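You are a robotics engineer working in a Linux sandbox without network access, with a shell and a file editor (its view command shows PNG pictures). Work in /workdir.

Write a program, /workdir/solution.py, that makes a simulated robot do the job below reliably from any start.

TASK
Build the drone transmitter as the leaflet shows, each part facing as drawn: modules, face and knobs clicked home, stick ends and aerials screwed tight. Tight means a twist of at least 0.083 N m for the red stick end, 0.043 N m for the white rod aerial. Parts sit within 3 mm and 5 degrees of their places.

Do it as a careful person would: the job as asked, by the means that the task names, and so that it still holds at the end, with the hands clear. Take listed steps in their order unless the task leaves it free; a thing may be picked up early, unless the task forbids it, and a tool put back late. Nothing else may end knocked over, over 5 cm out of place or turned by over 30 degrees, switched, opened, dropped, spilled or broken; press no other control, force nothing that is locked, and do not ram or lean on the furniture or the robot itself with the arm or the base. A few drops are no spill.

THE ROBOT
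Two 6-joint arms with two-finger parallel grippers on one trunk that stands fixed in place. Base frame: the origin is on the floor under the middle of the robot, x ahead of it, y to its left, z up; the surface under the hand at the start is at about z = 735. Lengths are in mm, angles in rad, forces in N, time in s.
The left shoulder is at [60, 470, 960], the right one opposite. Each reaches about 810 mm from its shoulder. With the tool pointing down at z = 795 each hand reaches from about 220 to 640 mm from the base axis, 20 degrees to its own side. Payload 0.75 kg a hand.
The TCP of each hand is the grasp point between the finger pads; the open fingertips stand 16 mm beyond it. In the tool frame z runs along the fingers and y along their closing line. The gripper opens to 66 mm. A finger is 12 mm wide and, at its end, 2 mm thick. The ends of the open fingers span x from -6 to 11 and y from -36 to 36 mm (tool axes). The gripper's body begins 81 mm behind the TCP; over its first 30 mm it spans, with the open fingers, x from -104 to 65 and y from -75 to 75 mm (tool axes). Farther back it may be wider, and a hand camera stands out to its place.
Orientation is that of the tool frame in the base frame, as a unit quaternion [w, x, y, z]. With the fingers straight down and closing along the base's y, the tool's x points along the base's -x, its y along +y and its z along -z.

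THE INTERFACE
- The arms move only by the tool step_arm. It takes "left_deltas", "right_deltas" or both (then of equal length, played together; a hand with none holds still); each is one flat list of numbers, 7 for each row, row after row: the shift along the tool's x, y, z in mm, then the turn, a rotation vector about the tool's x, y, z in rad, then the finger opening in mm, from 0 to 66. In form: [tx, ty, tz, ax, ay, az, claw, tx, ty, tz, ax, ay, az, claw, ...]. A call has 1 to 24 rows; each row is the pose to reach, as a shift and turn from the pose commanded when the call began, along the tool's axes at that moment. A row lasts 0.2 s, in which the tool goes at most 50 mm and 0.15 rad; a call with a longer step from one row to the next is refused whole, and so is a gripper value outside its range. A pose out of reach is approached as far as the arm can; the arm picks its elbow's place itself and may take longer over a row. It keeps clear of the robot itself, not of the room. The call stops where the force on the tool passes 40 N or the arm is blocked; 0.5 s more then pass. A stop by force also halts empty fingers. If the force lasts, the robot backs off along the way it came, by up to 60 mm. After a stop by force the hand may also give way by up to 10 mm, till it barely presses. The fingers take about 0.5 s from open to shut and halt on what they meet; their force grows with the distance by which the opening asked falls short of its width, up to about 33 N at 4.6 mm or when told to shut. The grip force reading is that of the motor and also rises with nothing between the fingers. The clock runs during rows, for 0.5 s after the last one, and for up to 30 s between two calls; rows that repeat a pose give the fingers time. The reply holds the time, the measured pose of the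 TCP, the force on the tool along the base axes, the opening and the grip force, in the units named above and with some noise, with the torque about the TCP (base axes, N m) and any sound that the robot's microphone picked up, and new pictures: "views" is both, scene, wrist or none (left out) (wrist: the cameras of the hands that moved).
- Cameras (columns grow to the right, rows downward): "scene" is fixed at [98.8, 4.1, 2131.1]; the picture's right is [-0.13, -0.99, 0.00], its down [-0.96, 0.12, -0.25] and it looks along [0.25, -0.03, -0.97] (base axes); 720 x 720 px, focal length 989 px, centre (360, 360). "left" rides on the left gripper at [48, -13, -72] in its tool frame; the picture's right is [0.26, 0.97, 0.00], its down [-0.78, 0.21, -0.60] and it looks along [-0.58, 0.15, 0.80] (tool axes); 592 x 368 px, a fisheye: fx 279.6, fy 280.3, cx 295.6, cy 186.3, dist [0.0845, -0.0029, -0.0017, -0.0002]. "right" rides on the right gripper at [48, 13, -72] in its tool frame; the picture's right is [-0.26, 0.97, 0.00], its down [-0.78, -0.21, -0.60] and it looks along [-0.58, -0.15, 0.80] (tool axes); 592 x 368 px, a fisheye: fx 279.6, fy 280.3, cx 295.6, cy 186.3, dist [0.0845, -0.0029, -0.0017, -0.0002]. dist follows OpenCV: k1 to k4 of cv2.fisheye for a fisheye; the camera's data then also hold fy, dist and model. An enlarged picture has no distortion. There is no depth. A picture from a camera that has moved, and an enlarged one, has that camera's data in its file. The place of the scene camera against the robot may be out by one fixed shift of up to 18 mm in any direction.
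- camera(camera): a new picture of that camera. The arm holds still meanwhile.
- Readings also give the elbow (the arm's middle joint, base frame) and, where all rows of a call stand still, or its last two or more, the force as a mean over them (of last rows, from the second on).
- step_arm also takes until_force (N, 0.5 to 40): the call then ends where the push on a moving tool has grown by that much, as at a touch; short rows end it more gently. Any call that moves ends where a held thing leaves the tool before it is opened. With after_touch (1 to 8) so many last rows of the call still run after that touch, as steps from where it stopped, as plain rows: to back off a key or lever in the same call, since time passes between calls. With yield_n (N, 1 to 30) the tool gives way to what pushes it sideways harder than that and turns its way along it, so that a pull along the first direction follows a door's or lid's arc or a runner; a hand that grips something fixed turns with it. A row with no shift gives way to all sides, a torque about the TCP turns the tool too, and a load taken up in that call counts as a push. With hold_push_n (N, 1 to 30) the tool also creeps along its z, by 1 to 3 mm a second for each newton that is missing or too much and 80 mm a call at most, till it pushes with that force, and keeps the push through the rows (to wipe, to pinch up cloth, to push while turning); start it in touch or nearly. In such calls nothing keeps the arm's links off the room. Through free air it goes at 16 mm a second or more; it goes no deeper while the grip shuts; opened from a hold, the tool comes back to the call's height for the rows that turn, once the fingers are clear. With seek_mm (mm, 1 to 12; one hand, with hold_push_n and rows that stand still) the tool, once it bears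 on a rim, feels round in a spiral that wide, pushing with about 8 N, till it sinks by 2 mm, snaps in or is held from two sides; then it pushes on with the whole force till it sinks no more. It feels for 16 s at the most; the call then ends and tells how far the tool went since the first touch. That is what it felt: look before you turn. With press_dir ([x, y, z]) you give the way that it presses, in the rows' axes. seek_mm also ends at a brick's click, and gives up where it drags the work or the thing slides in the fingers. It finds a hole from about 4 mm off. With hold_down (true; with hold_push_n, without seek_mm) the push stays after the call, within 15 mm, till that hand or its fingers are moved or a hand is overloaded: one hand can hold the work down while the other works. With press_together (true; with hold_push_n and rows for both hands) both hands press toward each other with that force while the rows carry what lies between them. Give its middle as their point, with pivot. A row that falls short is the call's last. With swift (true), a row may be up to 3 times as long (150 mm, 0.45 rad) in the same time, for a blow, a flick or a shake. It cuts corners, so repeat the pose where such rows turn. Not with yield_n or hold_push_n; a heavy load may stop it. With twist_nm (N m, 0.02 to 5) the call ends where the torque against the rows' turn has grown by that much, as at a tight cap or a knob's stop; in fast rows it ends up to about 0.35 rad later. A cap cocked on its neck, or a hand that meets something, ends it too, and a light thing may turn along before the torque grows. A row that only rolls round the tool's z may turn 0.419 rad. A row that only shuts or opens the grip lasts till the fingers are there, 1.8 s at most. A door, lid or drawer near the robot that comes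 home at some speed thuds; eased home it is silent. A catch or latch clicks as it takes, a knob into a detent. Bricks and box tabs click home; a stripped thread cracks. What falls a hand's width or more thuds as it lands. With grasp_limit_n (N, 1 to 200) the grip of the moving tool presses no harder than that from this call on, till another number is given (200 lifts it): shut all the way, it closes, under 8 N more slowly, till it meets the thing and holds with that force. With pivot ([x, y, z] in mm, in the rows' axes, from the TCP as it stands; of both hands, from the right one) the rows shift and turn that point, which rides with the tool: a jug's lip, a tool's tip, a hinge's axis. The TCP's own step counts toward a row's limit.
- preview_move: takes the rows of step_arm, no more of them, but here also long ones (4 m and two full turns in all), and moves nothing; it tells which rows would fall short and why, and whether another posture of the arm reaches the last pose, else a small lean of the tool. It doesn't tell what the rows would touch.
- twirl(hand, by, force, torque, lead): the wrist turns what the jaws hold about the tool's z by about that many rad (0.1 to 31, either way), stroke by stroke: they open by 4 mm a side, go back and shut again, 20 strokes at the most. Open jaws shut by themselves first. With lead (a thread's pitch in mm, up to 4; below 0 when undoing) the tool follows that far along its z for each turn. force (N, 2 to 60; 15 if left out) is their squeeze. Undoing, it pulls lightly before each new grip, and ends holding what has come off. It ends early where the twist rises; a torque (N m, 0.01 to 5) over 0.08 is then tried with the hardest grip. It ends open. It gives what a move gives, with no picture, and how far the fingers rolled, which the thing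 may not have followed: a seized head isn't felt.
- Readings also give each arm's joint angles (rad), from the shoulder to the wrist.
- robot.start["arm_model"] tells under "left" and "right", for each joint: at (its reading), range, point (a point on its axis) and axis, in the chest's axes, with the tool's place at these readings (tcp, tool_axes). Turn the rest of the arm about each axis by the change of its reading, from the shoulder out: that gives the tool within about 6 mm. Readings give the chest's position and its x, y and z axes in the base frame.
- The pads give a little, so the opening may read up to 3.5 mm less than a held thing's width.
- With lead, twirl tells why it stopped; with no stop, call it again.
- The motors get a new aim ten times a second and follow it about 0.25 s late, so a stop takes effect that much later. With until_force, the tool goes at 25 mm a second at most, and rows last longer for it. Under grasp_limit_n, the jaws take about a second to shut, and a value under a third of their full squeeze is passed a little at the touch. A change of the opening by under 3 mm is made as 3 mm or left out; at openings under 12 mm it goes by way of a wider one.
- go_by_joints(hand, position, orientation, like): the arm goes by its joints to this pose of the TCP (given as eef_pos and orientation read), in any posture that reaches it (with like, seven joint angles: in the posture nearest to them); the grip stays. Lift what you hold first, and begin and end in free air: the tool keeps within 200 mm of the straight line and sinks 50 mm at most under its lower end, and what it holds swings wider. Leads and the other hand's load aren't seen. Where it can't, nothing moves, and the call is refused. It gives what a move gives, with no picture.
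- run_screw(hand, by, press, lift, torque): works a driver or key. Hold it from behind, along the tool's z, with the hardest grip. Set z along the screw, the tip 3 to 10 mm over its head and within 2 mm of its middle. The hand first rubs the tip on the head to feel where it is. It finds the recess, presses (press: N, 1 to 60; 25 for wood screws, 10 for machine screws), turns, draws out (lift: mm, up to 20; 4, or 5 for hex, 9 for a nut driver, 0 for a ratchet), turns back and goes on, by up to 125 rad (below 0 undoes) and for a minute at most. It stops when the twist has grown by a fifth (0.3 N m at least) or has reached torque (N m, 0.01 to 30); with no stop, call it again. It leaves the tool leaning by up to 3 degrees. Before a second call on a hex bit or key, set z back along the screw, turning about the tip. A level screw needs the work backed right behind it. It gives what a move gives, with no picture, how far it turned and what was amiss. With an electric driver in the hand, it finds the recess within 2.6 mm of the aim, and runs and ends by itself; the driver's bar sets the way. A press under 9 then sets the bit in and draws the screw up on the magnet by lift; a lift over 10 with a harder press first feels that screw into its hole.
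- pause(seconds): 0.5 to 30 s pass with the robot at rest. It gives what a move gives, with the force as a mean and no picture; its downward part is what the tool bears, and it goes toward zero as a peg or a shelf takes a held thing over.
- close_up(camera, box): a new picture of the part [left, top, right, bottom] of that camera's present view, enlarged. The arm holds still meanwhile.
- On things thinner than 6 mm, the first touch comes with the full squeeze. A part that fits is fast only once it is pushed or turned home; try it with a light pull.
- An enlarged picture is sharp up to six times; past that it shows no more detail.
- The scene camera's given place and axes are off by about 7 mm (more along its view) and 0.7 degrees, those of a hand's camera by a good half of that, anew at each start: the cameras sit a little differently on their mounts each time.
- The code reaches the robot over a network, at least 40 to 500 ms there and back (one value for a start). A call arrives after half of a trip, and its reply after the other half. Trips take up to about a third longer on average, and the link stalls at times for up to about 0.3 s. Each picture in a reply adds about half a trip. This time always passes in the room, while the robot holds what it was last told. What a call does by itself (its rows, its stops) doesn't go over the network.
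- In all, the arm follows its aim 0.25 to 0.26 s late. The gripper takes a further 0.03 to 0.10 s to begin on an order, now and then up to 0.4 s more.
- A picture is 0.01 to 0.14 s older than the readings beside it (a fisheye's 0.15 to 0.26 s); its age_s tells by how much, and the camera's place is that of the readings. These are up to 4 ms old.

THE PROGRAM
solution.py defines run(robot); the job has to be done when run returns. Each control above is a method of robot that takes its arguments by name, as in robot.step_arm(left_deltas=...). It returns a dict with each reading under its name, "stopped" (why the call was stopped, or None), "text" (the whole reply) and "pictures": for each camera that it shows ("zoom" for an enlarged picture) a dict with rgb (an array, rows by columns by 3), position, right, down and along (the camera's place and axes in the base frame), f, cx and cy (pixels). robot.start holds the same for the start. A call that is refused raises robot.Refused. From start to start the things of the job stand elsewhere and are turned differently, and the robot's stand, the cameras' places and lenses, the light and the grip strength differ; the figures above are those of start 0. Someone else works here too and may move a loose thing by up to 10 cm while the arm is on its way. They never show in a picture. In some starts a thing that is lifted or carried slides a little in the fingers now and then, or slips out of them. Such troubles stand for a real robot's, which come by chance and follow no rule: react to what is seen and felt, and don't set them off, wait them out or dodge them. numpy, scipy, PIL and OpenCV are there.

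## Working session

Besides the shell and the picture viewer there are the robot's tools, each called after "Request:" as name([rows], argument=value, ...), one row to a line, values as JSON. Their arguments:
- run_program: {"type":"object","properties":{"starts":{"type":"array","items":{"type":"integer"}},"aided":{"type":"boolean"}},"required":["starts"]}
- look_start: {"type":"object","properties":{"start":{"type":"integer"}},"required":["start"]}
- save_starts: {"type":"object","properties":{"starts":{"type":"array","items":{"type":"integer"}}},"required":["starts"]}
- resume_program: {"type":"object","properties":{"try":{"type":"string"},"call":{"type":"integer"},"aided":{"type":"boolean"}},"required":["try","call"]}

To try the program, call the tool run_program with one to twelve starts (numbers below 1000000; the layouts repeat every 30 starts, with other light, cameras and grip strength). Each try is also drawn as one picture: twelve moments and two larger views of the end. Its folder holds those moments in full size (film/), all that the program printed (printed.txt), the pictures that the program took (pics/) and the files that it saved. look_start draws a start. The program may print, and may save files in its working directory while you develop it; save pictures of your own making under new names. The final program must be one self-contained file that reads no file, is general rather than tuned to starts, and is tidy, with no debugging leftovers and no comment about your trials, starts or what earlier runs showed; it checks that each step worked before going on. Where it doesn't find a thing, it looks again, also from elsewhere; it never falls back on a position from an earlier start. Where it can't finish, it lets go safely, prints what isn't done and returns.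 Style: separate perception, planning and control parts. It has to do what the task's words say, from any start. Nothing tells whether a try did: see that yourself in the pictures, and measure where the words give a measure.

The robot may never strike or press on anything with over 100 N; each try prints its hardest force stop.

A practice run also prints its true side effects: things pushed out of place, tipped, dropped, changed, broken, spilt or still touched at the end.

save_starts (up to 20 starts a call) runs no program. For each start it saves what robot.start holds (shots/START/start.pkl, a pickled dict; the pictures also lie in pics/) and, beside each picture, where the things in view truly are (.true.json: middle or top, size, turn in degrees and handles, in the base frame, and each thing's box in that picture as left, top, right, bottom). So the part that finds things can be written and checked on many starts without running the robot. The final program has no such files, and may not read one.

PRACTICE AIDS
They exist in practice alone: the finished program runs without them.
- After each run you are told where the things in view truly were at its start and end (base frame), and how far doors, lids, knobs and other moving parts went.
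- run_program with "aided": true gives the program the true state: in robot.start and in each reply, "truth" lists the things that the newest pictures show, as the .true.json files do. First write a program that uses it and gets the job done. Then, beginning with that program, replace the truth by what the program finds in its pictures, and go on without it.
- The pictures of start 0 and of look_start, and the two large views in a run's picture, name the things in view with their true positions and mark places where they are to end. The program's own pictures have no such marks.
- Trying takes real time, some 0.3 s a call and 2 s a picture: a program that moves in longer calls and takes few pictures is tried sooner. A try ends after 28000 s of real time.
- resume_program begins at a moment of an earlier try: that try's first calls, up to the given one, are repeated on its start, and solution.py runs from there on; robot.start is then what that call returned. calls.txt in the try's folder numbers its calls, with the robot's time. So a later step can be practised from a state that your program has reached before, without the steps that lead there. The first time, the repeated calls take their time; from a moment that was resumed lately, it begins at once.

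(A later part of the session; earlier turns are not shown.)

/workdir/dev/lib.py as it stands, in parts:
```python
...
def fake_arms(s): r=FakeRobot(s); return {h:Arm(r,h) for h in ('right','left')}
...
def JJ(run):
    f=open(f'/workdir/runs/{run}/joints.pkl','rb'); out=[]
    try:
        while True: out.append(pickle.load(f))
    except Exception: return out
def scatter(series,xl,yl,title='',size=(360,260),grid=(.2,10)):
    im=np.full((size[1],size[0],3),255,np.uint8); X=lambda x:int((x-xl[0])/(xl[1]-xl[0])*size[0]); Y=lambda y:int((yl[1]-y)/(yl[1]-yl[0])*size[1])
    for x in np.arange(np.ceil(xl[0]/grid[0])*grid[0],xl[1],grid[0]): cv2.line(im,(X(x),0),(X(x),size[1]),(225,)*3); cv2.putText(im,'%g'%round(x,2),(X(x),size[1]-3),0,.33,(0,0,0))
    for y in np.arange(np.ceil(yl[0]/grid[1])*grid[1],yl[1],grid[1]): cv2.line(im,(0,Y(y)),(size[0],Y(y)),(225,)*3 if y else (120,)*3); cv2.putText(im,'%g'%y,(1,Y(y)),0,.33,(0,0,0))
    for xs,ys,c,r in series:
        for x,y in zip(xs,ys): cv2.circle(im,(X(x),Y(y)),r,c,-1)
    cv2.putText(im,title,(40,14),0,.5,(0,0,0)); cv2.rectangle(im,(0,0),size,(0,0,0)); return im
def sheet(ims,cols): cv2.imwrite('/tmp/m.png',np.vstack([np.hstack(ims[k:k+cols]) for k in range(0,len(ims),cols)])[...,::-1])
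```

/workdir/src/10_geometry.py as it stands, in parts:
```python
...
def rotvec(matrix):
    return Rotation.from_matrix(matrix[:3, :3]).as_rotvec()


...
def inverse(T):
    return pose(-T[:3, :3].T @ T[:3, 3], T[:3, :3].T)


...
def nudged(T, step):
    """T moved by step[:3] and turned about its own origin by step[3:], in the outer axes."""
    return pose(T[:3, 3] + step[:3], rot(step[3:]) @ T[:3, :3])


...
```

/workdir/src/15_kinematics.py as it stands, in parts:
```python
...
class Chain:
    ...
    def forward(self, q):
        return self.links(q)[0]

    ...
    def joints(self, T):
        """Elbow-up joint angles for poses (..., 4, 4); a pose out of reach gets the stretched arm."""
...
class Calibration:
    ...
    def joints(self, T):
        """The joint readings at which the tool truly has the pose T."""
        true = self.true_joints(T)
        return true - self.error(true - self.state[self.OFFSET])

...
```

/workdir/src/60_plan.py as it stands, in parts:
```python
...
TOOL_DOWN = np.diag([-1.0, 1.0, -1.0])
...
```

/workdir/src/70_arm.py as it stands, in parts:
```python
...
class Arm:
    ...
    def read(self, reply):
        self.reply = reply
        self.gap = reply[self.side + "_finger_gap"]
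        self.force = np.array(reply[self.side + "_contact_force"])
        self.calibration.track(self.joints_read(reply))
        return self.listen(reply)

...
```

View /tmp/m.png

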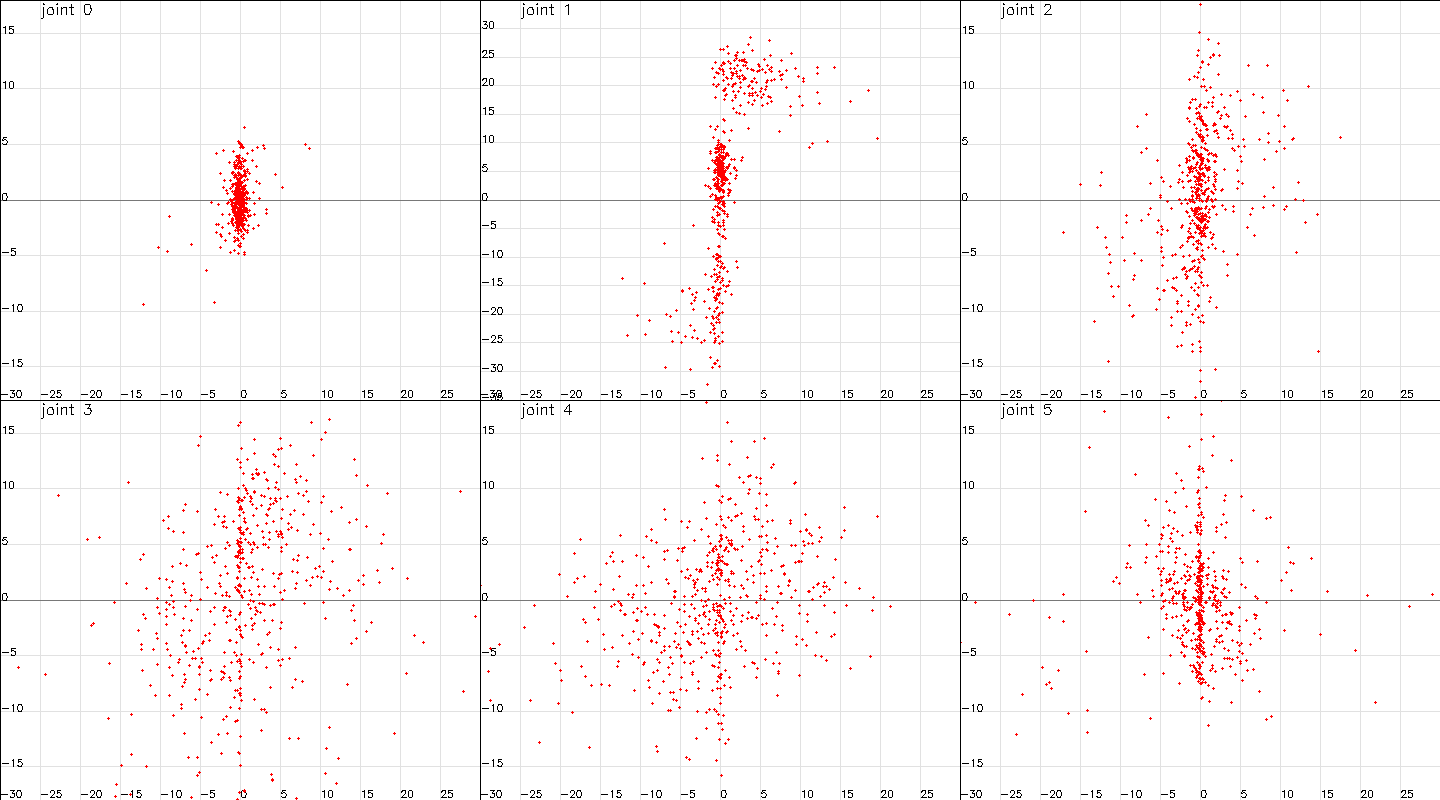

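```bash
cd /workdir && cat > /tmp/a.py <<'E'
exec(open('/workdir/dev/lib.py').read())
from scipy.optimize import least_squares
ims=[]
runs=[(s,h) for s in (1,3,5,6,9,10,11,12) for h in ('right','left')]
G=[]
for k,(s,side) in enumerate(runs):
    ch=fake_arms(s)[side].chain; D=[]; A=[d for d in JJ('032_start%d'%s) if d['side']==side]
    for d in A:
        if d['stopped']: break
        if 'press' not in d['by'] and 'grip' not in d['by'] and d['load']!='base': D.append(d)
    C0=ch.forward(A[0]['before'])
    G.append(dict(ch=ch,D=D,C0=C0,C=np.array([ch.forward(d['way'][-1]) for d in D]),q=np.array([d['q'] for d in D]),mv=np.array([d['q']-d['q0'] for d in D])*1e3,lv=np.array([d['lever'] for d in D]),st=np.array(['step_joints' in d['by'] for d in D])))
def leads(g,e): return (g['ch'].joints(nudged(g['C0'],e*[1,1,1,1e-3,1e-3,1e-3])@inverse(g['C0'])@g['C'])-g['q'])*1e3
def model(g,P): s=np.sign(g['mv']); return P[0]+P[1]*g['lv']+s*(P[2]+P[3]*(g['lv']-1.6)*[0,1,0,0,0,0])
def res(x):
    P=x[:24].reshape(4,6); out=[]
    for g,e in zip(G,x[24:].reshape(-1,6)): out.append(((leads(g,e)-model(g,P))*((abs(g['mv'])>2)&g['st'][:,None])).ravel())
    return np.r_[np.concatenate(out),x[24:]*.2,x[:24]*.02]
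r=least_squares(res,np.zeros(24+6*16),loss='soft_l1',f_scale=3); x=r.x; P=x[:24].reshape(4,6); print(P)
for g,e,n in zip(G,x[24:].reshape(-1,6),runs): print(n,g['st'].sum(),e,'start tilt',-rotvec(g['C0'][:3,:3]@TOOL_DOWN.T)*1e3, 'lead0',leads(dict(g,C=g['C0'][None],q=g['ch'].joints(g['C0'])[None]),e)[0].round(0))
L=np.concatenate([leads(g,e)-P[0]-P[1]*g['lv'] for g,e in zip(G,x[24:].reshape(-1,6))]); M=np.concatenate([g['mv'] for g in G]); st=np.concatenate([g['st'] for g in G])
for j in range(6):
    k=st&(abs(M[:,j])>2); print(j,'res %.1f'%(L[k,j]-np.sign(M[k,j])*P[2,j]).std())
    ims.append(scatter([(np.clip(M[~st,j],-29,29),L[~st,j],(0,170,0),1),(M[st,j],L[st,j],(255,0,0),1)],(-30,30),(-35,35) if j==1 else (-18,18),'joint %d'%j,(480,400),(5,5)))
sheet(ims,3)
E
python3 /tmp/a.py
```

```text
[[ -0.29  -4.7   -2.24  -0.93  -0.28   0.66]
 [ -0.   -13.78  -3.85 -45.01 -26.    -0.  ]
 [  1.58  20.18   4.21   2.13   2.19  -0.85]
 [  0.     5.67   0.    -0.    -0.    -0.  ]]
(1, 'right') 63 [ -0.31  -0.66   8.11  17.38 -13.11   0.24] start tilt [ 9.83 -6.14 -1.89] lead0 [  1. -15.  -7.  -3.   0.   1.]
(1, 'left') 24 [  0.46   0.35  11.57 -20.61 -17.13   1.17] start tilt [-10.69 -10.17   0.46] lead0 [  1. -18.  -9.   2.   1.  -0.]
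(3, 'right') 72 [  1.3    0.78  11.31  20.42 -17.2   -2.83] start tilt [11.41 -8.31 -2.92] lead0 [ -0. -19.  -7.  -2.  -1.   3.]
(3, 'left') 45 [  0.56  -0.25   7.38 -13.64 -15.63  -2.2 ] start tilt [ -6.89 -11.16  -0.19] lead0 [  1. -15.  -6.  -0.  -0.   3.]
(5, 'right') 73 [  0.19   0.67   9.87  15.63 -18.98   1.35] start tilt [11.31 -9.24 -1.63] lead0 [  2. -19.  -4.  -2.  -1.   0.]
(5, 'left') 10 [  0.02  -0.75   9.52 -17.67 -16.48   0.23] start tilt [-7.02 -7.44  0.17] lead0 [ -1. -20.  -2.  -1.  -2.  -1.]
(6, 'right') 38 [  0.16  -0.61  10.16  17.04 -16.54   0.23] start tilt [ 9.68 -5.05  0.17] lead0 [  0. -19.  -6.  -3.   1.  -0.]
(6, 'left') 12 [  0.26  -0.71  11.32 -20.28 -20.79   0.15] start tilt [ -9.52 -12.38   0.93] lead0 [ -1. -24.   0.   1.  -6.  -1.]
(9, 'right') 53 [ -0.57   0.08   7.76  15.75 -14.68   1.13] start tilt [ 6.07 -6.96 -1.58] lead0 [  2. -16.  -5.  -1.  -1.   1.]
(9, 'left') 28 [ -0.03   1.18   8.83 -14.99 -11.22   4.8 ] start tilt [-8.82 -7.03  2.12] lead0 [  2. -16.  -7.  -1.   4.  -3.]
(10, 'right') 37 [  0.2   -0.01   7.29  14.57 -13.68   0.06] start tilt [ 9.59 -5.24 -0.07] lead0 [  0. -15.  -4.  -1.  -1.   0.]
(10, 'left') 15 [ -0.36  -0.5    7.74 -16.23 -13.35  -0.29] start tilt [-8.8  -6.97  1.83] lead0 [ -1. -14.  -6.   0.  -0.  -1.]
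(11, 'right') 55 [  0.19   1.01  11.19  19.38 -10.74   1.09] start tilt [13.45 -6.33 -0.39] lead0 [  1. -19.  -6.  -1.   3.  -0.]
(11, 'left') 18 [  1.2   -0.26   8.05 -10.51 -17.89  -0.16] start tilt [-5.64 -5.43  0.62] lead0 [  0. -15.  -7.   1.   1.   0.]
(12, 'right') 50 [  0.98  -0.71   7.35  15.17 -15.5   -4.59] start tilt [ 6.99 -7.83 -2.88] lead0 [ -2. -14.  -5.  -2.  -2.   3.]
(12, 'left') 12 [  0.44  -0.59   7.94 -14.23 -14.19   0.06] start tilt [-7.61 -8.97 -0.16] lead0 [  0. -17.  -4.  -1.   0.   0.]
0 res 2.5
1 res 5.4
2 res 4.6
3 res 3.2
4 res 4.4
5 res 3.6
```

View /tmp/m.png

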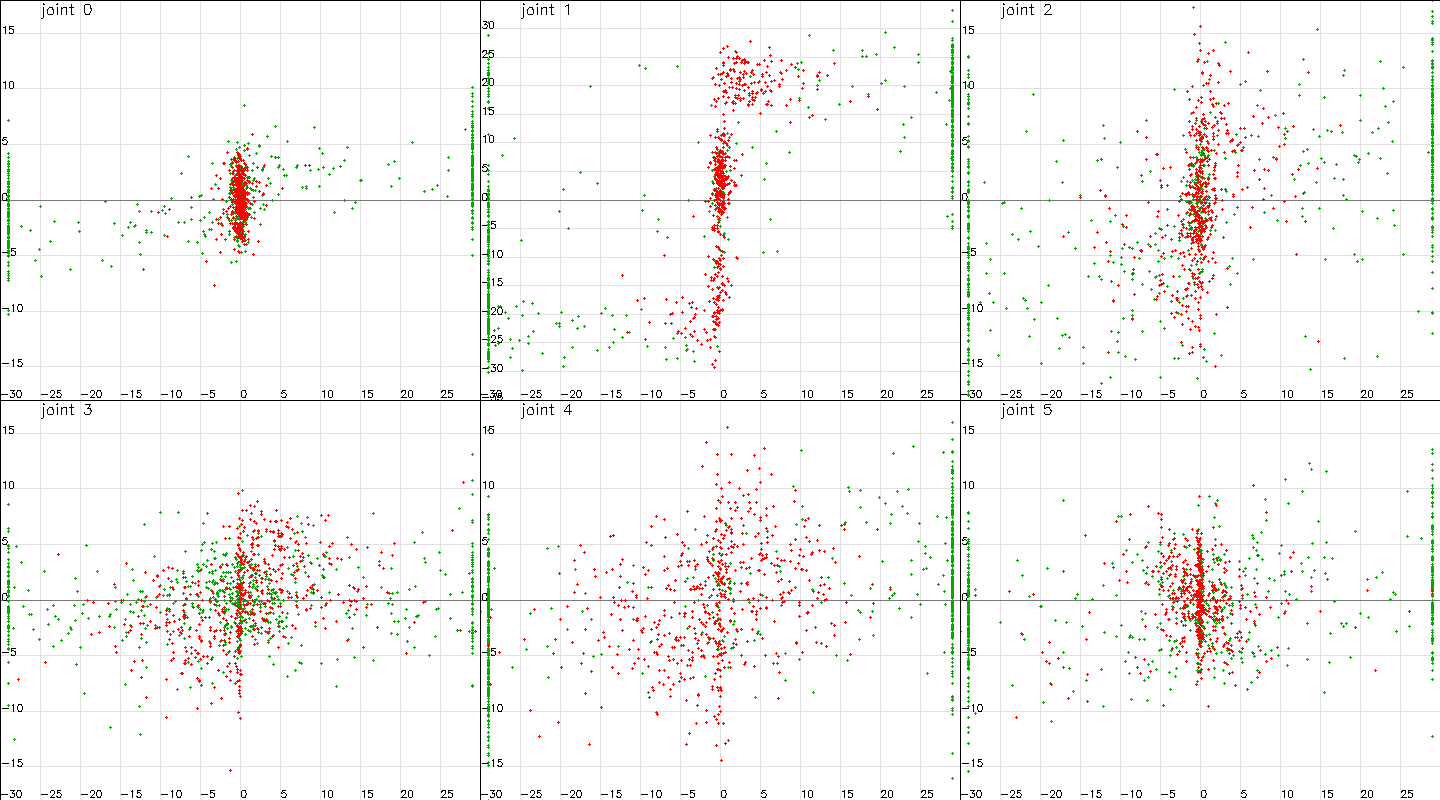

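```bash
cd /workdir; wc -l src/*.py; ls; ls runs 2>/dev/null | tail -5
```

```text
    17 src/00_head.py
    83 src/10_geometry.py
   165 src/15_kinematics.py
   136 src/20_mesh.py
   128 src/25_parts.py
   131 src/27_kinds.py
    96 src/30_view.py
    80 src/35_grid.py
   178 src/40_fit.py
    74 src/42_colours.py
   157 src/45_scene.py
    76 src/47_identify.py
   133 src/60_plan.py
   290 src/62_grasps.py
   213 src/70_arm.py
   371 src/75_worker.py
   166 src/80_job.py
  2494 total
dev
pics
runs
shots
solution.py
src
start0
032_start12
032_start3
032_start5
032_start6
032_start9
```

```bash
cd /workdir; cat src/70_arm.py
```

```text
# =============================================================================
# Control: one arm with its gripper and camera
# =============================================================================

ROW_SHIFT, ROW_TURN, MOST_ROWS = 45.0, 0.135, 24
FRICTION = np.array([0.003, 0.017, 0.008, 0.005, 0.005, 0.005])  # how far a joint's aim leads it when it slides
DROOP = np.array([0, -0.012, 0, 0, 0, 0])  # aim less reading, in the middle of the friction
GIVE = 1e-3 / np.array([110, 200, 250, 30, 55, 20])  # rad of lead for each N mm of torque
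POSE_WEIGHTS = np.array([1, 1, 1, 45, 45, 45])  # mm that count as much as a mm or a rad of error
WIDE_BOX = [86, 0, 506, 368]


class Arm:
    """Moves the tool to true poses in spite of soft joints that stick."""

    def __init__(self, robot, side):
        start = robot.start
        self.robot, self.side = robot, side
        self.chain = Chain(start["arm_model"][side], np.array(start["chest position"]))
        self.lens = start["pictures"][side]
        self.calibration = Calibration(self.chain, self.joints_read(start))
        self.clicked = False  # whether something has been heard to snap home
        self.read(start)
        self.mount = self.stated_mount = inverse(self.chain.forward(self.q)) @ View(self.lens).read
        self.load, self.grasp = None, None  # the thing in the fingers, and its pose in the tool's frame
        self.aim = self.q.copy()  # the joints as commanded
        self.opening = FULL_GAP
        self.failures = []  # poses of the tool at which something went wrong
        self.mat_colour = View(self.lens).mat_colour

    @property
    def q(self):
        return self.calibration.q

    @property
    def tool(self):
        return self.calibration.tool(self.q)

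    def joints_read(self, reply):
        w, x, y, z = reply[self.side + "_orientation"]
        return self.chain.refine(np.array(reply[self.side + "_joint angles"])[MOVING_JOINTS] * self.chain.signs,
                                 pose(reply[self.side + "_eef_pos"], Rotation.from_quat([x, y, z, w]).as_matrix()))

    def read(self, reply):
        self.reply = reply
        self.gap = reply[self.side + "_finger_gap"]
        self.force = np.array(reply[self.side + "_contact_force"])
        self.calibration.track(self.joints_read(reply))
        return self.listen(reply)

    def listen(self, reply):
        self.clicked |= any(line.startswith("heard") and ("snap" in line or "click" in line)
                            for line in reply["text"].splitlines())
        return reply

    def send(self, poses, **options):
        """One call with rows through these poses, which are given as the readings give them; False if it fell short."""
        back = inverse(self.chain.forward(self.aim))
        rows = [[*(back @ T)[:3, 3], *rotvec(back @ T), self.opening] for T in poses]
        reply = self.read(self.robot.step_arm(**{self.side + "_deltas": np.ravel(rows).tolist()}, **options))
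        done = not reply["stopped"] and not any("out of reach" in name for name in reply)
        self.aim = self.chain.joints(poses[-1]) if done else self.q + DROOP
        return done

    def follow(self, aims, pace=1.0, **options):
        """Runs through joint aims in rows that are short enough; False if it was stopped."""
        poses, last = [], self.aim
        for aim in aims:
            step = difference(self.chain.forward(aim), self.chain.forward(last))
            turn = max(norm(step[3:]), np.abs(aim - last).max())
            count = int(1.1 * max(norm(step[:3]) / ROW_SHIFT, turn / ROW_TURN) / pace) + 1
            poses += [self.chain.forward(last + (aim - last) * k / count) for k in range(1, count + 1)]
            last = aim
        return all(self.send(poses[first:first + MOST_ROWS], **options) for first in range(0, len(poses), MOST_ROWS))

    def step_joints(self, step):
        """Moves the joints by a small step; those with none are left in the middle of their friction."""
        before, lead = self.q, np.sign(step) * FRICTION
        done = self.follow([before + step + DROOP + lead])
        moved = self.q - before
        doubt = self.q + DROOP + np.sign(moved) * FRICTION - self.aim
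        self.aim = self.aim + np.where(np.abs(moved) > 0.002, 0.5 * doubt, -0.3 * lead) * done
        return done

    def glide(self, poses, pace=1.0, **options):
        """Moves through true poses of the tool; each joint's aim leads it by its friction."""
        goals = np.array([self.q] + [self.calibration.joints(T) for T in poses])
        steps = np.diff(goals, axis=0)
        leads = np.where(np.abs(steps) > 0.002, np.sign(steps), 0) * FRICTION
        done = self.follow(goals[1:] + DROOP + leads, pace, **options)
        if done:
            self.aim = np.where(np.abs(steps[-1]) > 2 * FRICTION, self.q + DROOP + leads[-1], self.aim)
        return done

    def miss(self, T, point):
        """The nudge that a point of the tool lacks to its place under the pose T."""
        return difference(T @ pose(point), self.tool @ pose(point))

    def jacobian_at(self, point):
        return carried(self.tool[:3, 3], apply(self.tool, point)) @ self.calibration.jacobian()

    def settle(self, T, point=(0, 0, FINGERTIP), across=0.6, upright=1.5, turn=0.9 * DEG, yaw=0.9 * DEG, tries=14):
        """Small steps until a point of the tool is in place; the light wrist takes the last of them."""
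        weights = POSE_WEIGHTS * (1, 1, 0.3, 1, 1, 1)
        for _ in range(tries):
            miss = self.miss(T, point)
            if norm(miss[:2]) < across and abs(miss[2]) < upright and (np.abs(miss[3:]) < (turn, turn, yaw)).all():
                return True
            J = self.jacobian_at(point)
            step = np.linalg.solve(J.T * weights ** 2 @ J + np.diag([1e3] * 3 + [1] * 3), J.T * weights ** 2 @ miss)
            heavy = J[:, :3] * step[:3]
            sideways = np.abs(step[0]) * norm(J[:2, 0]) > 0.5 * turn * self.chain.hand
            in_plane = abs(miss[2]) > 0.8 * upright or abs(step[1:3].sum() + step[4]) + abs(
                norm(heavy[:2, 1:].sum(1)) / self.chain.hand) > 0.7 * turn
            step[:3] *= np.array([sideways, in_plane, in_plane]) & (np.abs(step[:3]) > 0.0012)
            light = J[:, 3:] * weights[:, None]
            step[3:] = np.linalg.solve(light.T @ light + np.eye(3), light.T @ (weights * (miss - J[:, :3] @ step[:3])))
            step[3:] *= np.abs(step[3:]) > np.array([0.55 * across / self.chain.hand] * 2 + [0.5 * yaw])
            before = self.q  # DEV
            if not self.step_joints(step):
                break
            log('    settle', miss, 'step', 1000 * step[None], 'got', 1000 * (self.q - before)[None], level=3)  # DEV
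        return False

    def press(self, goal, point, most, guided=0.0, enough=lambda: False):
        """Lowers a point of the tool toward its place, pushing with up to so many N where it is held up.

        Waist and elbow rest, and the push is shared out among the joints so that it acts straight down.
        Less than guided mm above its place, it lets the work steer it. Returns how far above its place it stays.
        """
        force, stalls, waits, height = 0.0, 0, 0, -self.miss(goal, point)[2]
        for _ in range(30):
            wanted = self.miss(goal, point) * (height > guided)
            waits = waits + 1 if norm(wanted[:2]) > 0.8 and force < 5 and waits < 2 else 0
            wanted[2], joints = (0, [3, 4, 5]) if waits else (-2, [1, 3, 4, 5])
            J, step = self.jacobian_at(point), np.zeros(6)
            step[joints] = np.linalg.lstsq(J[:, joints] * POSE_WEIGHTS[:, None], wanted * POSE_WEIGHTS, rcond=None)[0]
            start = self.q + DROOP + np.sign(step) * (np.abs(step) > 0.0012) * FRICTION - force * GIVE * J[2]
            stopped = not self.follow([start, start + step])
            sunk, height = height + self.miss(goal, point)[2], -self.miss(goal, point)[2]
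            log('  press f %.0f' % force, 'height %.1f' % height, 'miss', self.miss(goal, point), 'F', self.force, 'gap', self.gap, 'wait', waits, level=1)  # DEV
            stalls = stalls + 1 if force >= most and sunk < 0.3 else 0
            if stopped or enough() or height < -4 or stalls > (height > 1):
                break
            if not waits:
                force = np.clip(force + (2 - sunk) * (0.9 if force < 3 else 2.5), -3, most)
        return height

    def wiggle(self):
        """Circles and twists the tool a little while it keeps up its push."""
        angles = np.linspace(0, 4 * np.pi, 17)
        ways = np.c_[np.zeros((17, 3)), np.sin(angles), np.cos(angles), np.sin(1.5 * angles)]
        self.follow(self.aim + 0.022 * np.sin(angles / 4)[:, None] * ways)

    def roll(self, spin, push=0.0):
        """Turns the tool about its own axis till its last joint reads spin, pushing with so many N."""
        start = self.q + DROOP - push * GIVE * self.calibration.jacobian()[2]
        angles = np.linspace(start[5], spin, int(abs(spin - start[5]) / (0.3 if push else 0.4)) + 2)
        return self.send([self.chain.forward(np.r_[start[:5], angle]) for angle in angles])

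    @property
    def twist(self):
        """The torque that holds against a roll of the tool."""
        return -np.array(self.reply[self.side + "_torque"]) @ self.tool[:3, 2]

    def relax(self):
        self.follow([self.q + DROOP])

    def grip(self, opening, **options):
        self.opening = float(np.clip(opening, 0, FULL_GAP))
        self.follow([self.q + DROOP], **options)

    def box_around(self, points, margin):
        """The box in the camera's own wide-angle picture that holds these points."""
        local = apply(inverse(self.tool @ self.mount), points)
        angle = np.arctan2(norm(local[:, :2]), local[:, 2])
        radius = angle * np.polyval([*self.lens["dist"][::-1], 1], angle ** 2) * self.lens["f"]
        pixels = unit(local[:, :2]) * radius[:, None] + (self.lens["cx"], self.lens["cy"])
        size = np.array(self.lens["rgb"].shape[1::-1])
        low, high = np.clip(pixels.min(0) - margin, 0, size), np.clip(pixels.max(0) + margin, 0, size)
        middle, half = np.clip((low + high) / 2, 30, size - 30), max((high - low).max() / 2, 32)
        return np.r_[np.maximum(middle - half, 0), np.minimum(middle + half, size)].astype(int).tolist()

    def look(self, points=None, margin=12):
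        """A wide view, which also improves the calibration, or an enlarged one of some points."""
        box = WIDE_BOX if points is None else self.box_around(points, margin)
        view = View(self.listen(self.robot.close_up(camera=self.side, box=box))["pictures"]["zoom"], self.mat_colour)
        self.calibration.track(self.chain.refine(self.q, view.read @ inverse(self.stated_mount)))
        view.hand = fingers_mesh(self.gap).moved(inverse(self.mount))
        view.T, cov = self.calibration.camera(self.mount)
        view.located = False
        if points is None:
            found = locate_on_grid(view, cov)
            if found:
                self.calibration.learn(self.mount, *found)
                view.T, view.located, self.mat_colour = self.tool @ self.mount, True, view.mat_colour
        if self.load:
            self.load.T = self.tool @ self.grasp
        return view

    def find_mount(self):
        """Sets the camera's true place on the gripper by the outline of the fingers; True if it is sure."""
        view = View(self.robot.close_up(camera=self.side, box=WIDE_BOX)["pictures"]["zoom"])
        view.T = self.stated_mount
        fingers, best = fingers_mesh(self.gap), Estimate(np.eye(4), None)
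        for shift in (0, -5, 5, 0):
            start = pose(best.T[:3, 3] + EZ * shift)
            found = fit(view, fingers, within(start, 3.5, 0.005), least_contrast=0.6)
            best = max(best, found, key=lambda estimate: estimate.support)
        self.mount = inverse(best.T) @ self.stated_mount
        return best.support > 0.7
```

```bash
cd /workdir; cat src/75_worker.py
```

```text
# =============================================================================
# Control: looking for things, taking them, leaving them, fitting them
# =============================================================================

SPIN_LIMIT, LAST_STROKE = 2.7, 0.55
TWIST_MARGIN, FIRM_READINGS = 0.045, 2  # a part is tight once so many readings pass its twist by this much (N m)


class Setback(Exception):
    """A step did not go as planned; the job looks again and plans anew."""


class Worker(Arm):
    """An arm that handles the things of a scene."""

    def __init__(self, robot, side, scene):
        super().__init__(robot, side)
        self.scene = scene
        self.parked = False
        self.taken_from, self.held_gap = None, 0.0
        self.unturned = 0.0  # how far the part that was last started on a thread has yet to turn

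    def look(self, points=None, margin=12):
        view = super().look(points, margin)
        view.mat_map = self.scene.mat
        return view

    def go(self, poses, pace=1.0):
        done = self.glide(poses, pace)
        self.check_load()
        if not done:
            raise Setback("the arm was stopped")

    def travel(self, goal):
        self.parked = False
        self.go(route(self, goal, self.scene.besides(self.load)))

    def straight(self, goal, pace=0.35):
        step = difference(goal, self.tool)
        count = 1 + int(norm(step[:3]) / 12)
        self.go([nudged(self.tool, step * k / count) for k in range(1, count + 1)], pace)

    def park(self):
        if not self.parked:
            self.travel(pose(self.chain.shoulder + (300, 0, 60), TOOL_DOWN))
        self.parked = True

    def check_load(self):
        if self.load and self.gap < self.held_gap - 2.5:
            lost, self.load = self.load, None
            self.scene.forget(lost)
            raise Setback(f"the {lost.kind.name} slipped out")

    def scan(self, any_rest=False):
        """Brings the scene up to date with what can be seen from here."""
        scene, view = self.scene, self.look()
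        if not view.located:
            return
        scene.note_mat(view)
        for thing in scene.things:
            if thing is not self.load and has_gone(view, thing):
                log('gone', thing.kind.name)  # DEV
                scene.forget(thing)
        tried = []
        while True:
            blobs = [blob for blob in find_blobs(view, scene.things) if blob.whole and scene.expected(blob.middle, any_rest)
                     and all(norm(blob.middle - point) > 3 for point in tried)]
            if not blobs:
                break
            blob = max(blobs, key=lambda blob: blob.area)
            tried.append(blob.middle)
            zoom = self.look(blob.corners, 8)
            if zoom.inside(zoom.project(blob.corners), -25).all():
                thing = identify(zoom, blob, scene.expected(blob.middle, any_rest), scene.around(blob.middle, 90), any_rest)
                log('blob', blob.middle, int(blob.area), thing and (thing.kind.name, thing.middle, yaw_of(thing.T) / DEG), level=1)  # DEV
                if thing:
                    scene.add(thing)

    def locate(self, thing, shift):
        self.measure(thing, self.look(apply(thing.T, thing.kind.hull), 8 + 4 * shift), shift)

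    def measure(self, thing, view, shift):
        """Measures where a thing stands, if that is within some mm of where it should."""
        scene = self.scene
        others = scene.around(thing.middle, 60, thing)
        if thing.kind is scene.assembly:
            prior = on_table(thing.T, shift, shift / 200)
            found = wary_fit(view, thing.kind.mesh, prior, others)
            log('  base support %.2f' % found.support, difference(found.T, thing.T), level=1)  # DEV
            keep('base', view, thing.kind, prior, found, others)  # DEV
            T = found.T if found.support > 0.3 else None
        else:
            T = refind(view, thing, others, shift)
            log('  locate', thing.kind.name, T is not None and difference(T, thing.T), level=1)  # DEV
        if T is None:
            scene.forget(thing)
            raise Setback(f"the {thing.kind.name} is not where it was")
        thing.T = T

    def take(self, thing, hold):
        """Grips a thing where it lies; a hold that goes wrong is shunned from then on."""
        log('take', self.side, thing.kind.name, thing.middle, 'lean %.0f' % (lean_of(thing.T @ hold.tools) / DEG), 'cost %.1f' % hold.costs)  # DEV
        self.failures.append(thing.T @ hold.tools)
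        self.reach_for(thing, hold)
        self.grip(0, grasp_limit_n=200)
        log('  gap %.1f of %.1f' % (self.gap, hold.widths), self.miss(thing.T @ hold.tools, PINCH), level=1)  # DEV
        if not -4.5 < self.gap - hold.widths < 2.5:
            self.grip(hold.openings)
            self.withdraw()
            raise Setback(f"the {thing.kind.name} was not gripped well")
        self.failures.pop()
        self.load, self.taken_from, self.held_gap = thing, thing.T, self.gap
        self.grasp = squared(inverse(self.tool) @ thing.T, hold.tools)

    def reach_for(self, thing, hold):
        """Brings the open fingers around a thing, measuring its place twice on the way."""
        planned = thing.T

        def tool(height=0.0):
            return backed(thing.T @ hold.tools, height)

        self.opening = hold.openings
        self.travel(tool(CARRY_HEIGHT))
        self.look()
        self.locate(thing, 3.0)
        if norm(rotvec(thing.T @ inverse(planned))) > 0.25 or norm(thing.T[:3, 3] - planned[:3, 3]) > 15:
            raise Setback(f"the {thing.kind.name} lies otherwise")
        self.straight(tool(clearance(thing, tool(), hold.openings)))
        self.look()
        self.locate(thing, 1.5)
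        if norm(rotvec(thing.T @ inverse(planned))) > 0.4:
            raise Setback(f"the {thing.kind.name} lies otherwise")
        self.settle(tool(clearance(thing, tool(), hold.openings)), across=1.0, upright=3, turn=2 * DEG, yaw=2 * DEG)
        self.straight(tool(1.0))
        self.settle(tool(), across=0.7, upright=1.0, turn=1.2 * DEG, yaw=1.5 * DEG, tries=8)
        log('  at grip', self.miss(tool(), PINCH), level=1)  # DEV
        if norm(self.miss(tool(), PINCH)[:3]) > 4:
            self.withdraw()
            raise Setback(f"the fingers do not get around the {thing.kind.name}")

    def lift(self):
        self.straight(shifted(self.tool, EZ * 12))
        self.straight(shifted(self.tool, EZ * 25), 0.6)
        self.measure_load(self.look(apply(self.tool @ self.grasp, self.load.kind.hull), 20), 2.0)

    def measure_load(self, view, slack):
        """Measures how the load sits in the fingers."""
        kind = self.load.kind
        prior = in_fingers(self.tool, self.grasp, kind, slack)
        others = self.scene.around(self.load.middle, 60, self.load)
        found = wary_fit(view, kind.mesh, prior, others)
        grasp = inverse(self.tool) @ found.T
        log('  load support %.2f' % found.support, difference(grasp, self.grasp), level=1)  # DEV
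        keep('load', view, kind, prior, found, others)  # DEV
        if found.support > 0.25:
            self.grasp, self.load.T = grasp, found.T

    def foot(self):
        """The lowest end of the load, in the tool's frame."""
        return self.grasp[:3, 3]

    def let_go(self):
        self.relax()
        self.load.T, self.load = self.tool @ self.grasp, None
        self.grip(self.held_gap + RELEASE_ROOM + 2)

    def withdraw(self):
        self.straight(backed(self.tool, 20))
        self.straight(backed(self.tool, CARRY_HEIGHT - 20), 0.8)

    def leave(self, goal):
        """Puts the load down at a pose on the table."""
        thing = self.load
        log('leave', thing.kind.name, goal[:3, 3], goal[2, 2])  # DEV
        self.travel(shifted(goal, EZ * CARRY_HEIGHT) @ inverse(self.grasp))
        self.scan()
        if on_map(self.scene.room(self.scene.besides(thing)), apply(goal, thing.kind.hull)).min() == 0:
            raise Setback(f"there is no room for the {thing.kind.name}")
        self.straight(shifted(goal, EZ * 10) @ inverse(self.grasp), 0.6)
        self.look()
        self.measure_load(self.look(apply(self.load.T, thing.kind.hull), 20), 2.0)
        tool = goal @ inverse(self.grasp)
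        self.settle(shifted(tool, EZ * 4), self.foot(), across=2.0, turn=1.5 * DEG, yaw=4 * DEG)
        if self.press(tool, self.foot(), 4) > 4:
            self.failures.append(tool)
            raise Setback(f"the {thing.kind.name} does not come down on the table")
        self.let_go()
        self.withdraw()
        thing.T = laid_flat(thing.T, goal)
        self.look()
        self.locate(thing, 2.0)

    def put_down(self):
        """Gets rid of the load, if there is one."""
        if self.load and self.load.kind is self.scene.assembly:
            self.let_go()
            self.withdraw()
        elif self.load:
            self.leave(plan_put_down(self, self.scene))

    def drag(self, site):
        """Slides the gripped base over the table to a site."""
        scene, start = self.scene, self.scene.base.T
        log('drag', start[:3, 3], site[:3, 3])  # DEV
        count = 2 + int(norm(site[:3, 3] - start[:3, 3]) / 20)
        self.go([shifted(slide(start, site, k / count), EZ * 3) @ inverse(self.grasp) for k in range(count + 1)], 0.4)
        self.press(site @ inverse(self.grasp), PINCH, 3, np.inf)
        self.let_go()
        self.withdraw()
        scene.base.T = laid_flat(scene.base.T, site)
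        self.look()
        self.locate(scene.base, 6.0)

    def align(self, seat, height):
        """Brings the load so high above a seat, watching both."""
        scene, kind = self.scene, self.load.kind
        yaw = max(0.6 / kind.radius, 0.4 * DEG) if kind.period else 4 * DEG
        for _ in range(6):
            self.settle(shifted(scene.base.T @ seat, EZ * height) @ inverse(self.grasp), self.foot(), yaw=min(yaw, 1.5 * DEG))
            view = self.look(np.r_[apply(self.tool @ self.grasp, kind.hull), apply(scene.base.T @ seat, kind.hull)], 45)
            self.measure_load(view, 1.0)
            self.measure(scene.base, view, 1.2)
            miss = self.miss(shifted(scene.base.T @ seat, EZ * height) @ inverse(self.grasp), self.foot())
            log('  align', miss, level=1)  # DEV
            if norm(miss[:2]) < 0.8 and abs(miss[2]) < 2 and norm(miss[3:5]) < 1.8 * DEG and abs(miss[5]) < 1.3 * yaw:
                break

    def insert(self, seat):
        """Sets the load into a seat of the base, presses it home or starts it on its thread, and lets go."""
        base, kind = self.scene.base, self.load.kind
        log('insert', kind.name, seat[:3, 3])  # DEV

        def tool(height):
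            return shifted(base.T @ seat, EZ * height) @ inverse(self.grasp)

        def enters():
            height = self.press(tool(0), self.foot(), 6, gate - 2.5)
            self.check_load()
            return height < max(3.6, 1.5 + kind.thread * THREAD_LEAD)

        self.travel(tool(kind.gates[-1] + 45))
        self.look()
        self.locate(base, 3.0)
        self.clicked = False
        for gate in kind.gates:
            self.straight(tool(gate + 5), 0.5)
            self.look()
            self.align(seat, gate + 3)
        for _ in range(3):
            if enters():
                break
            log('  WIGGLE')  # DEV
            self.wiggle()
            if enters():
                break
            log('  AGAIN')  # DEV
            self.straight(tool(gate + 5))
            self.look()
            self.align(seat, gate + 3)
        else:
            self.failures.append(self.taken_from @ inverse(self.grasp))
            raise Setback(f"the {kind.name} does not go in")
        if kind.clicks and not self.clicked:
            self.press(tool(0), self.foot(), 22, np.inf, lambda: self.clicked)
        self.unturned = kind.thread
        if kind.thread:
            self.stroke(kind)
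        self.let_go()
        self.withdraw()

    def secure(self, thing, seat):
        """Makes sure that a part which was set into a seat sits there and, if it is to, has clicked home."""
        self.inspect(thing, seat)
        for _ in range(2):
            if thing.kind.clicks and not self.clicked:
                self.push_home(thing.kind, seat)
                self.inspect(thing, seat)
        self.scene.join_to_base(thing, seat)

    def inspect(self, thing, seat):
        """Measures where a part is that should be in a seat, or at the top of its thread."""
        base, kind = self.scene.base, thing.kind
        seat = shifted(seat, EZ * self.unturned * THREAD_LEAD)
        thing.T = base.T @ seat
        self.look()
        view = self.look(apply(thing.T, kind.hull), 50)
        base.T = fit(view, base.kind.mesh, on_table(base.T, 1.5, 0.006), [thing.mesh]).T
        prior = within(base.T @ seat, [1, 1, 2.5], [0.02, 0.02, 0.02 * bool(kind.period)])
        found = wary_fit(view, kind.mesh, prior, [base.mesh])
        thing.T, miss = found.T, difference(found.T, prior.T)
        keep('inspect', view, kind, prior, found, [base.mesh])  # DEV
        log('inspect', kind.name, 'support 0 %.2f' % found.support, miss, 'clicked', self.clicked)  # DEV
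        astray = norm(miss[:2]) > 2.5 or miss[2] > 5 or norm(miss[3:]) > 4.5 * DEG
        if not self.clicked and (found.support < 0.25 or (astray and not kind.thread)):
            raise Setback(f"the {kind.name} does not sit in its place")

    def hover(self, spot, height, opening):
        """Brings the upright hand over a spot (a pose in the base's frame); returns the tool's pose with its tips there."""
        base = self.scene.base
        upright = np.array([flat_pose(0, 0, FINGERTIP, yaw) @ pose(rotation=TOOL_DOWN) for yaw in np.arange(24) * 15 * DEG])
        tools = base.T @ spot @ upright
        costs = strain(self, tools) + crowding(hand_at(tools, np.full(24, opening)), self.scene.besides(base))
        tool = spot @ upright[costs.argmin()]
        self.opening = opening
        self.travel(backed(base.T @ tool, height))
        self.look()
        self.locate(base, 3.0)
        return tool

    def push_home(self, kind, seat):
        """Presses a part with the fingertips until it clicks."""
        base, tips = self.scene.base, np.array([3.2, 0, FINGERTIP])
        log('push home', kind.name)  # DEV
        tool = self.hover(seat @ pose((*kind.grips[0][0][:2], kind.mesh.high[2])), 45, 8) @ pose(-tips * EX)
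        self.straight(backed(base.T @ tool, 8))
        self.look()
        self.locate(base, 1.5)
        self.settle(backed(base.T @ tool, 6), across=1.0, turn=1.5 * DEG, yaw=10 * DEG)
        self.press(base.T @ tool, tips, 28, 4, lambda: self.clicked)
        self.relax()
        self.withdraw()

    def stroke(self, kind):
        """Turns the gripped part down its thread: as far as the wrist goes, but only in small steps near the end.

        Returns how many of these steps met more than the twist that the part needs.
        """
        spin, firm = self.q[5], 0
        if self.unturned > LAST_STROKE:
            self.roll(min(spin + self.unturned - 0.15, SPIN_LIMIT), 5)
        else:
            for angle in np.linspace(0, LAST_STROKE, 7)[1:]:
                self.roll(spin + angle, 5)
                firm += self.twist > kind.twist + TWIST_MARGIN
                log('  twist %.2f' % self.twist, level=1)  # DEV
                if firm == FIRM_READINGS:
                    break
        self.unturned -= self.q[5] - spin
        return firm

    def tighten(self, kind, seat):
        """Screws a part down that is on its thread, with a new grip for each stroke; True once it withstands its twist."""
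        base, ((_, _, height), _, width, _) = self.scene.base, kind.grips[0]
        spot = seat @ pose(EZ * (height + PINCH[2] - FINGERTIP))

        def tool():
            upright = base.T @ spot @ pose(EZ * (FINGERTIP + max(self.unturned, 0) * THREAD_LEAD), TOOL_DOWN)
            spun = upright @ flat_pose(0, 0, 0, self.q[5] - self.calibration.joints(upright)[5])
            return spun @ pose(-PINCH * EX * (self.unturned <= LAST_STROKE))  # the last strokes need the pads' middle

        self.hover(spot, kind.mesh.high[2] - height + 30, width + 14)
        self.straight(backed(tool(), 3))
        firm = 0
        for _ in range(20):
            self.roll(-SPIN_LIMIT if self.unturned > LAST_STROKE else min(self.q[5], SPIN_LIMIT - 1))
            self.look()
            self.locate(base, 2.0)
            self.settle(tool(), PINCH * EZ, across=0.7, upright=1.2, turn=1.2 * DEG, yaw=np.inf)
            self.grip(0, grasp_limit_n=kind.squeeze)
            gripped = self.gap > width - 3
            if gripped:
                firm += self.stroke(kind)
            log('  stroke left %.2f firm %d' % (self.unturned, firm), 'gap', self.gap, self.miss(tool(), PINCH * EZ)[:3])  # DEV
            self.relax()
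            self.grip(width + 9)
            if firm >= FIRM_READINGS or not gripped:
                break
        self.withdraw()
        return firm >= FIRM_READINGS
```

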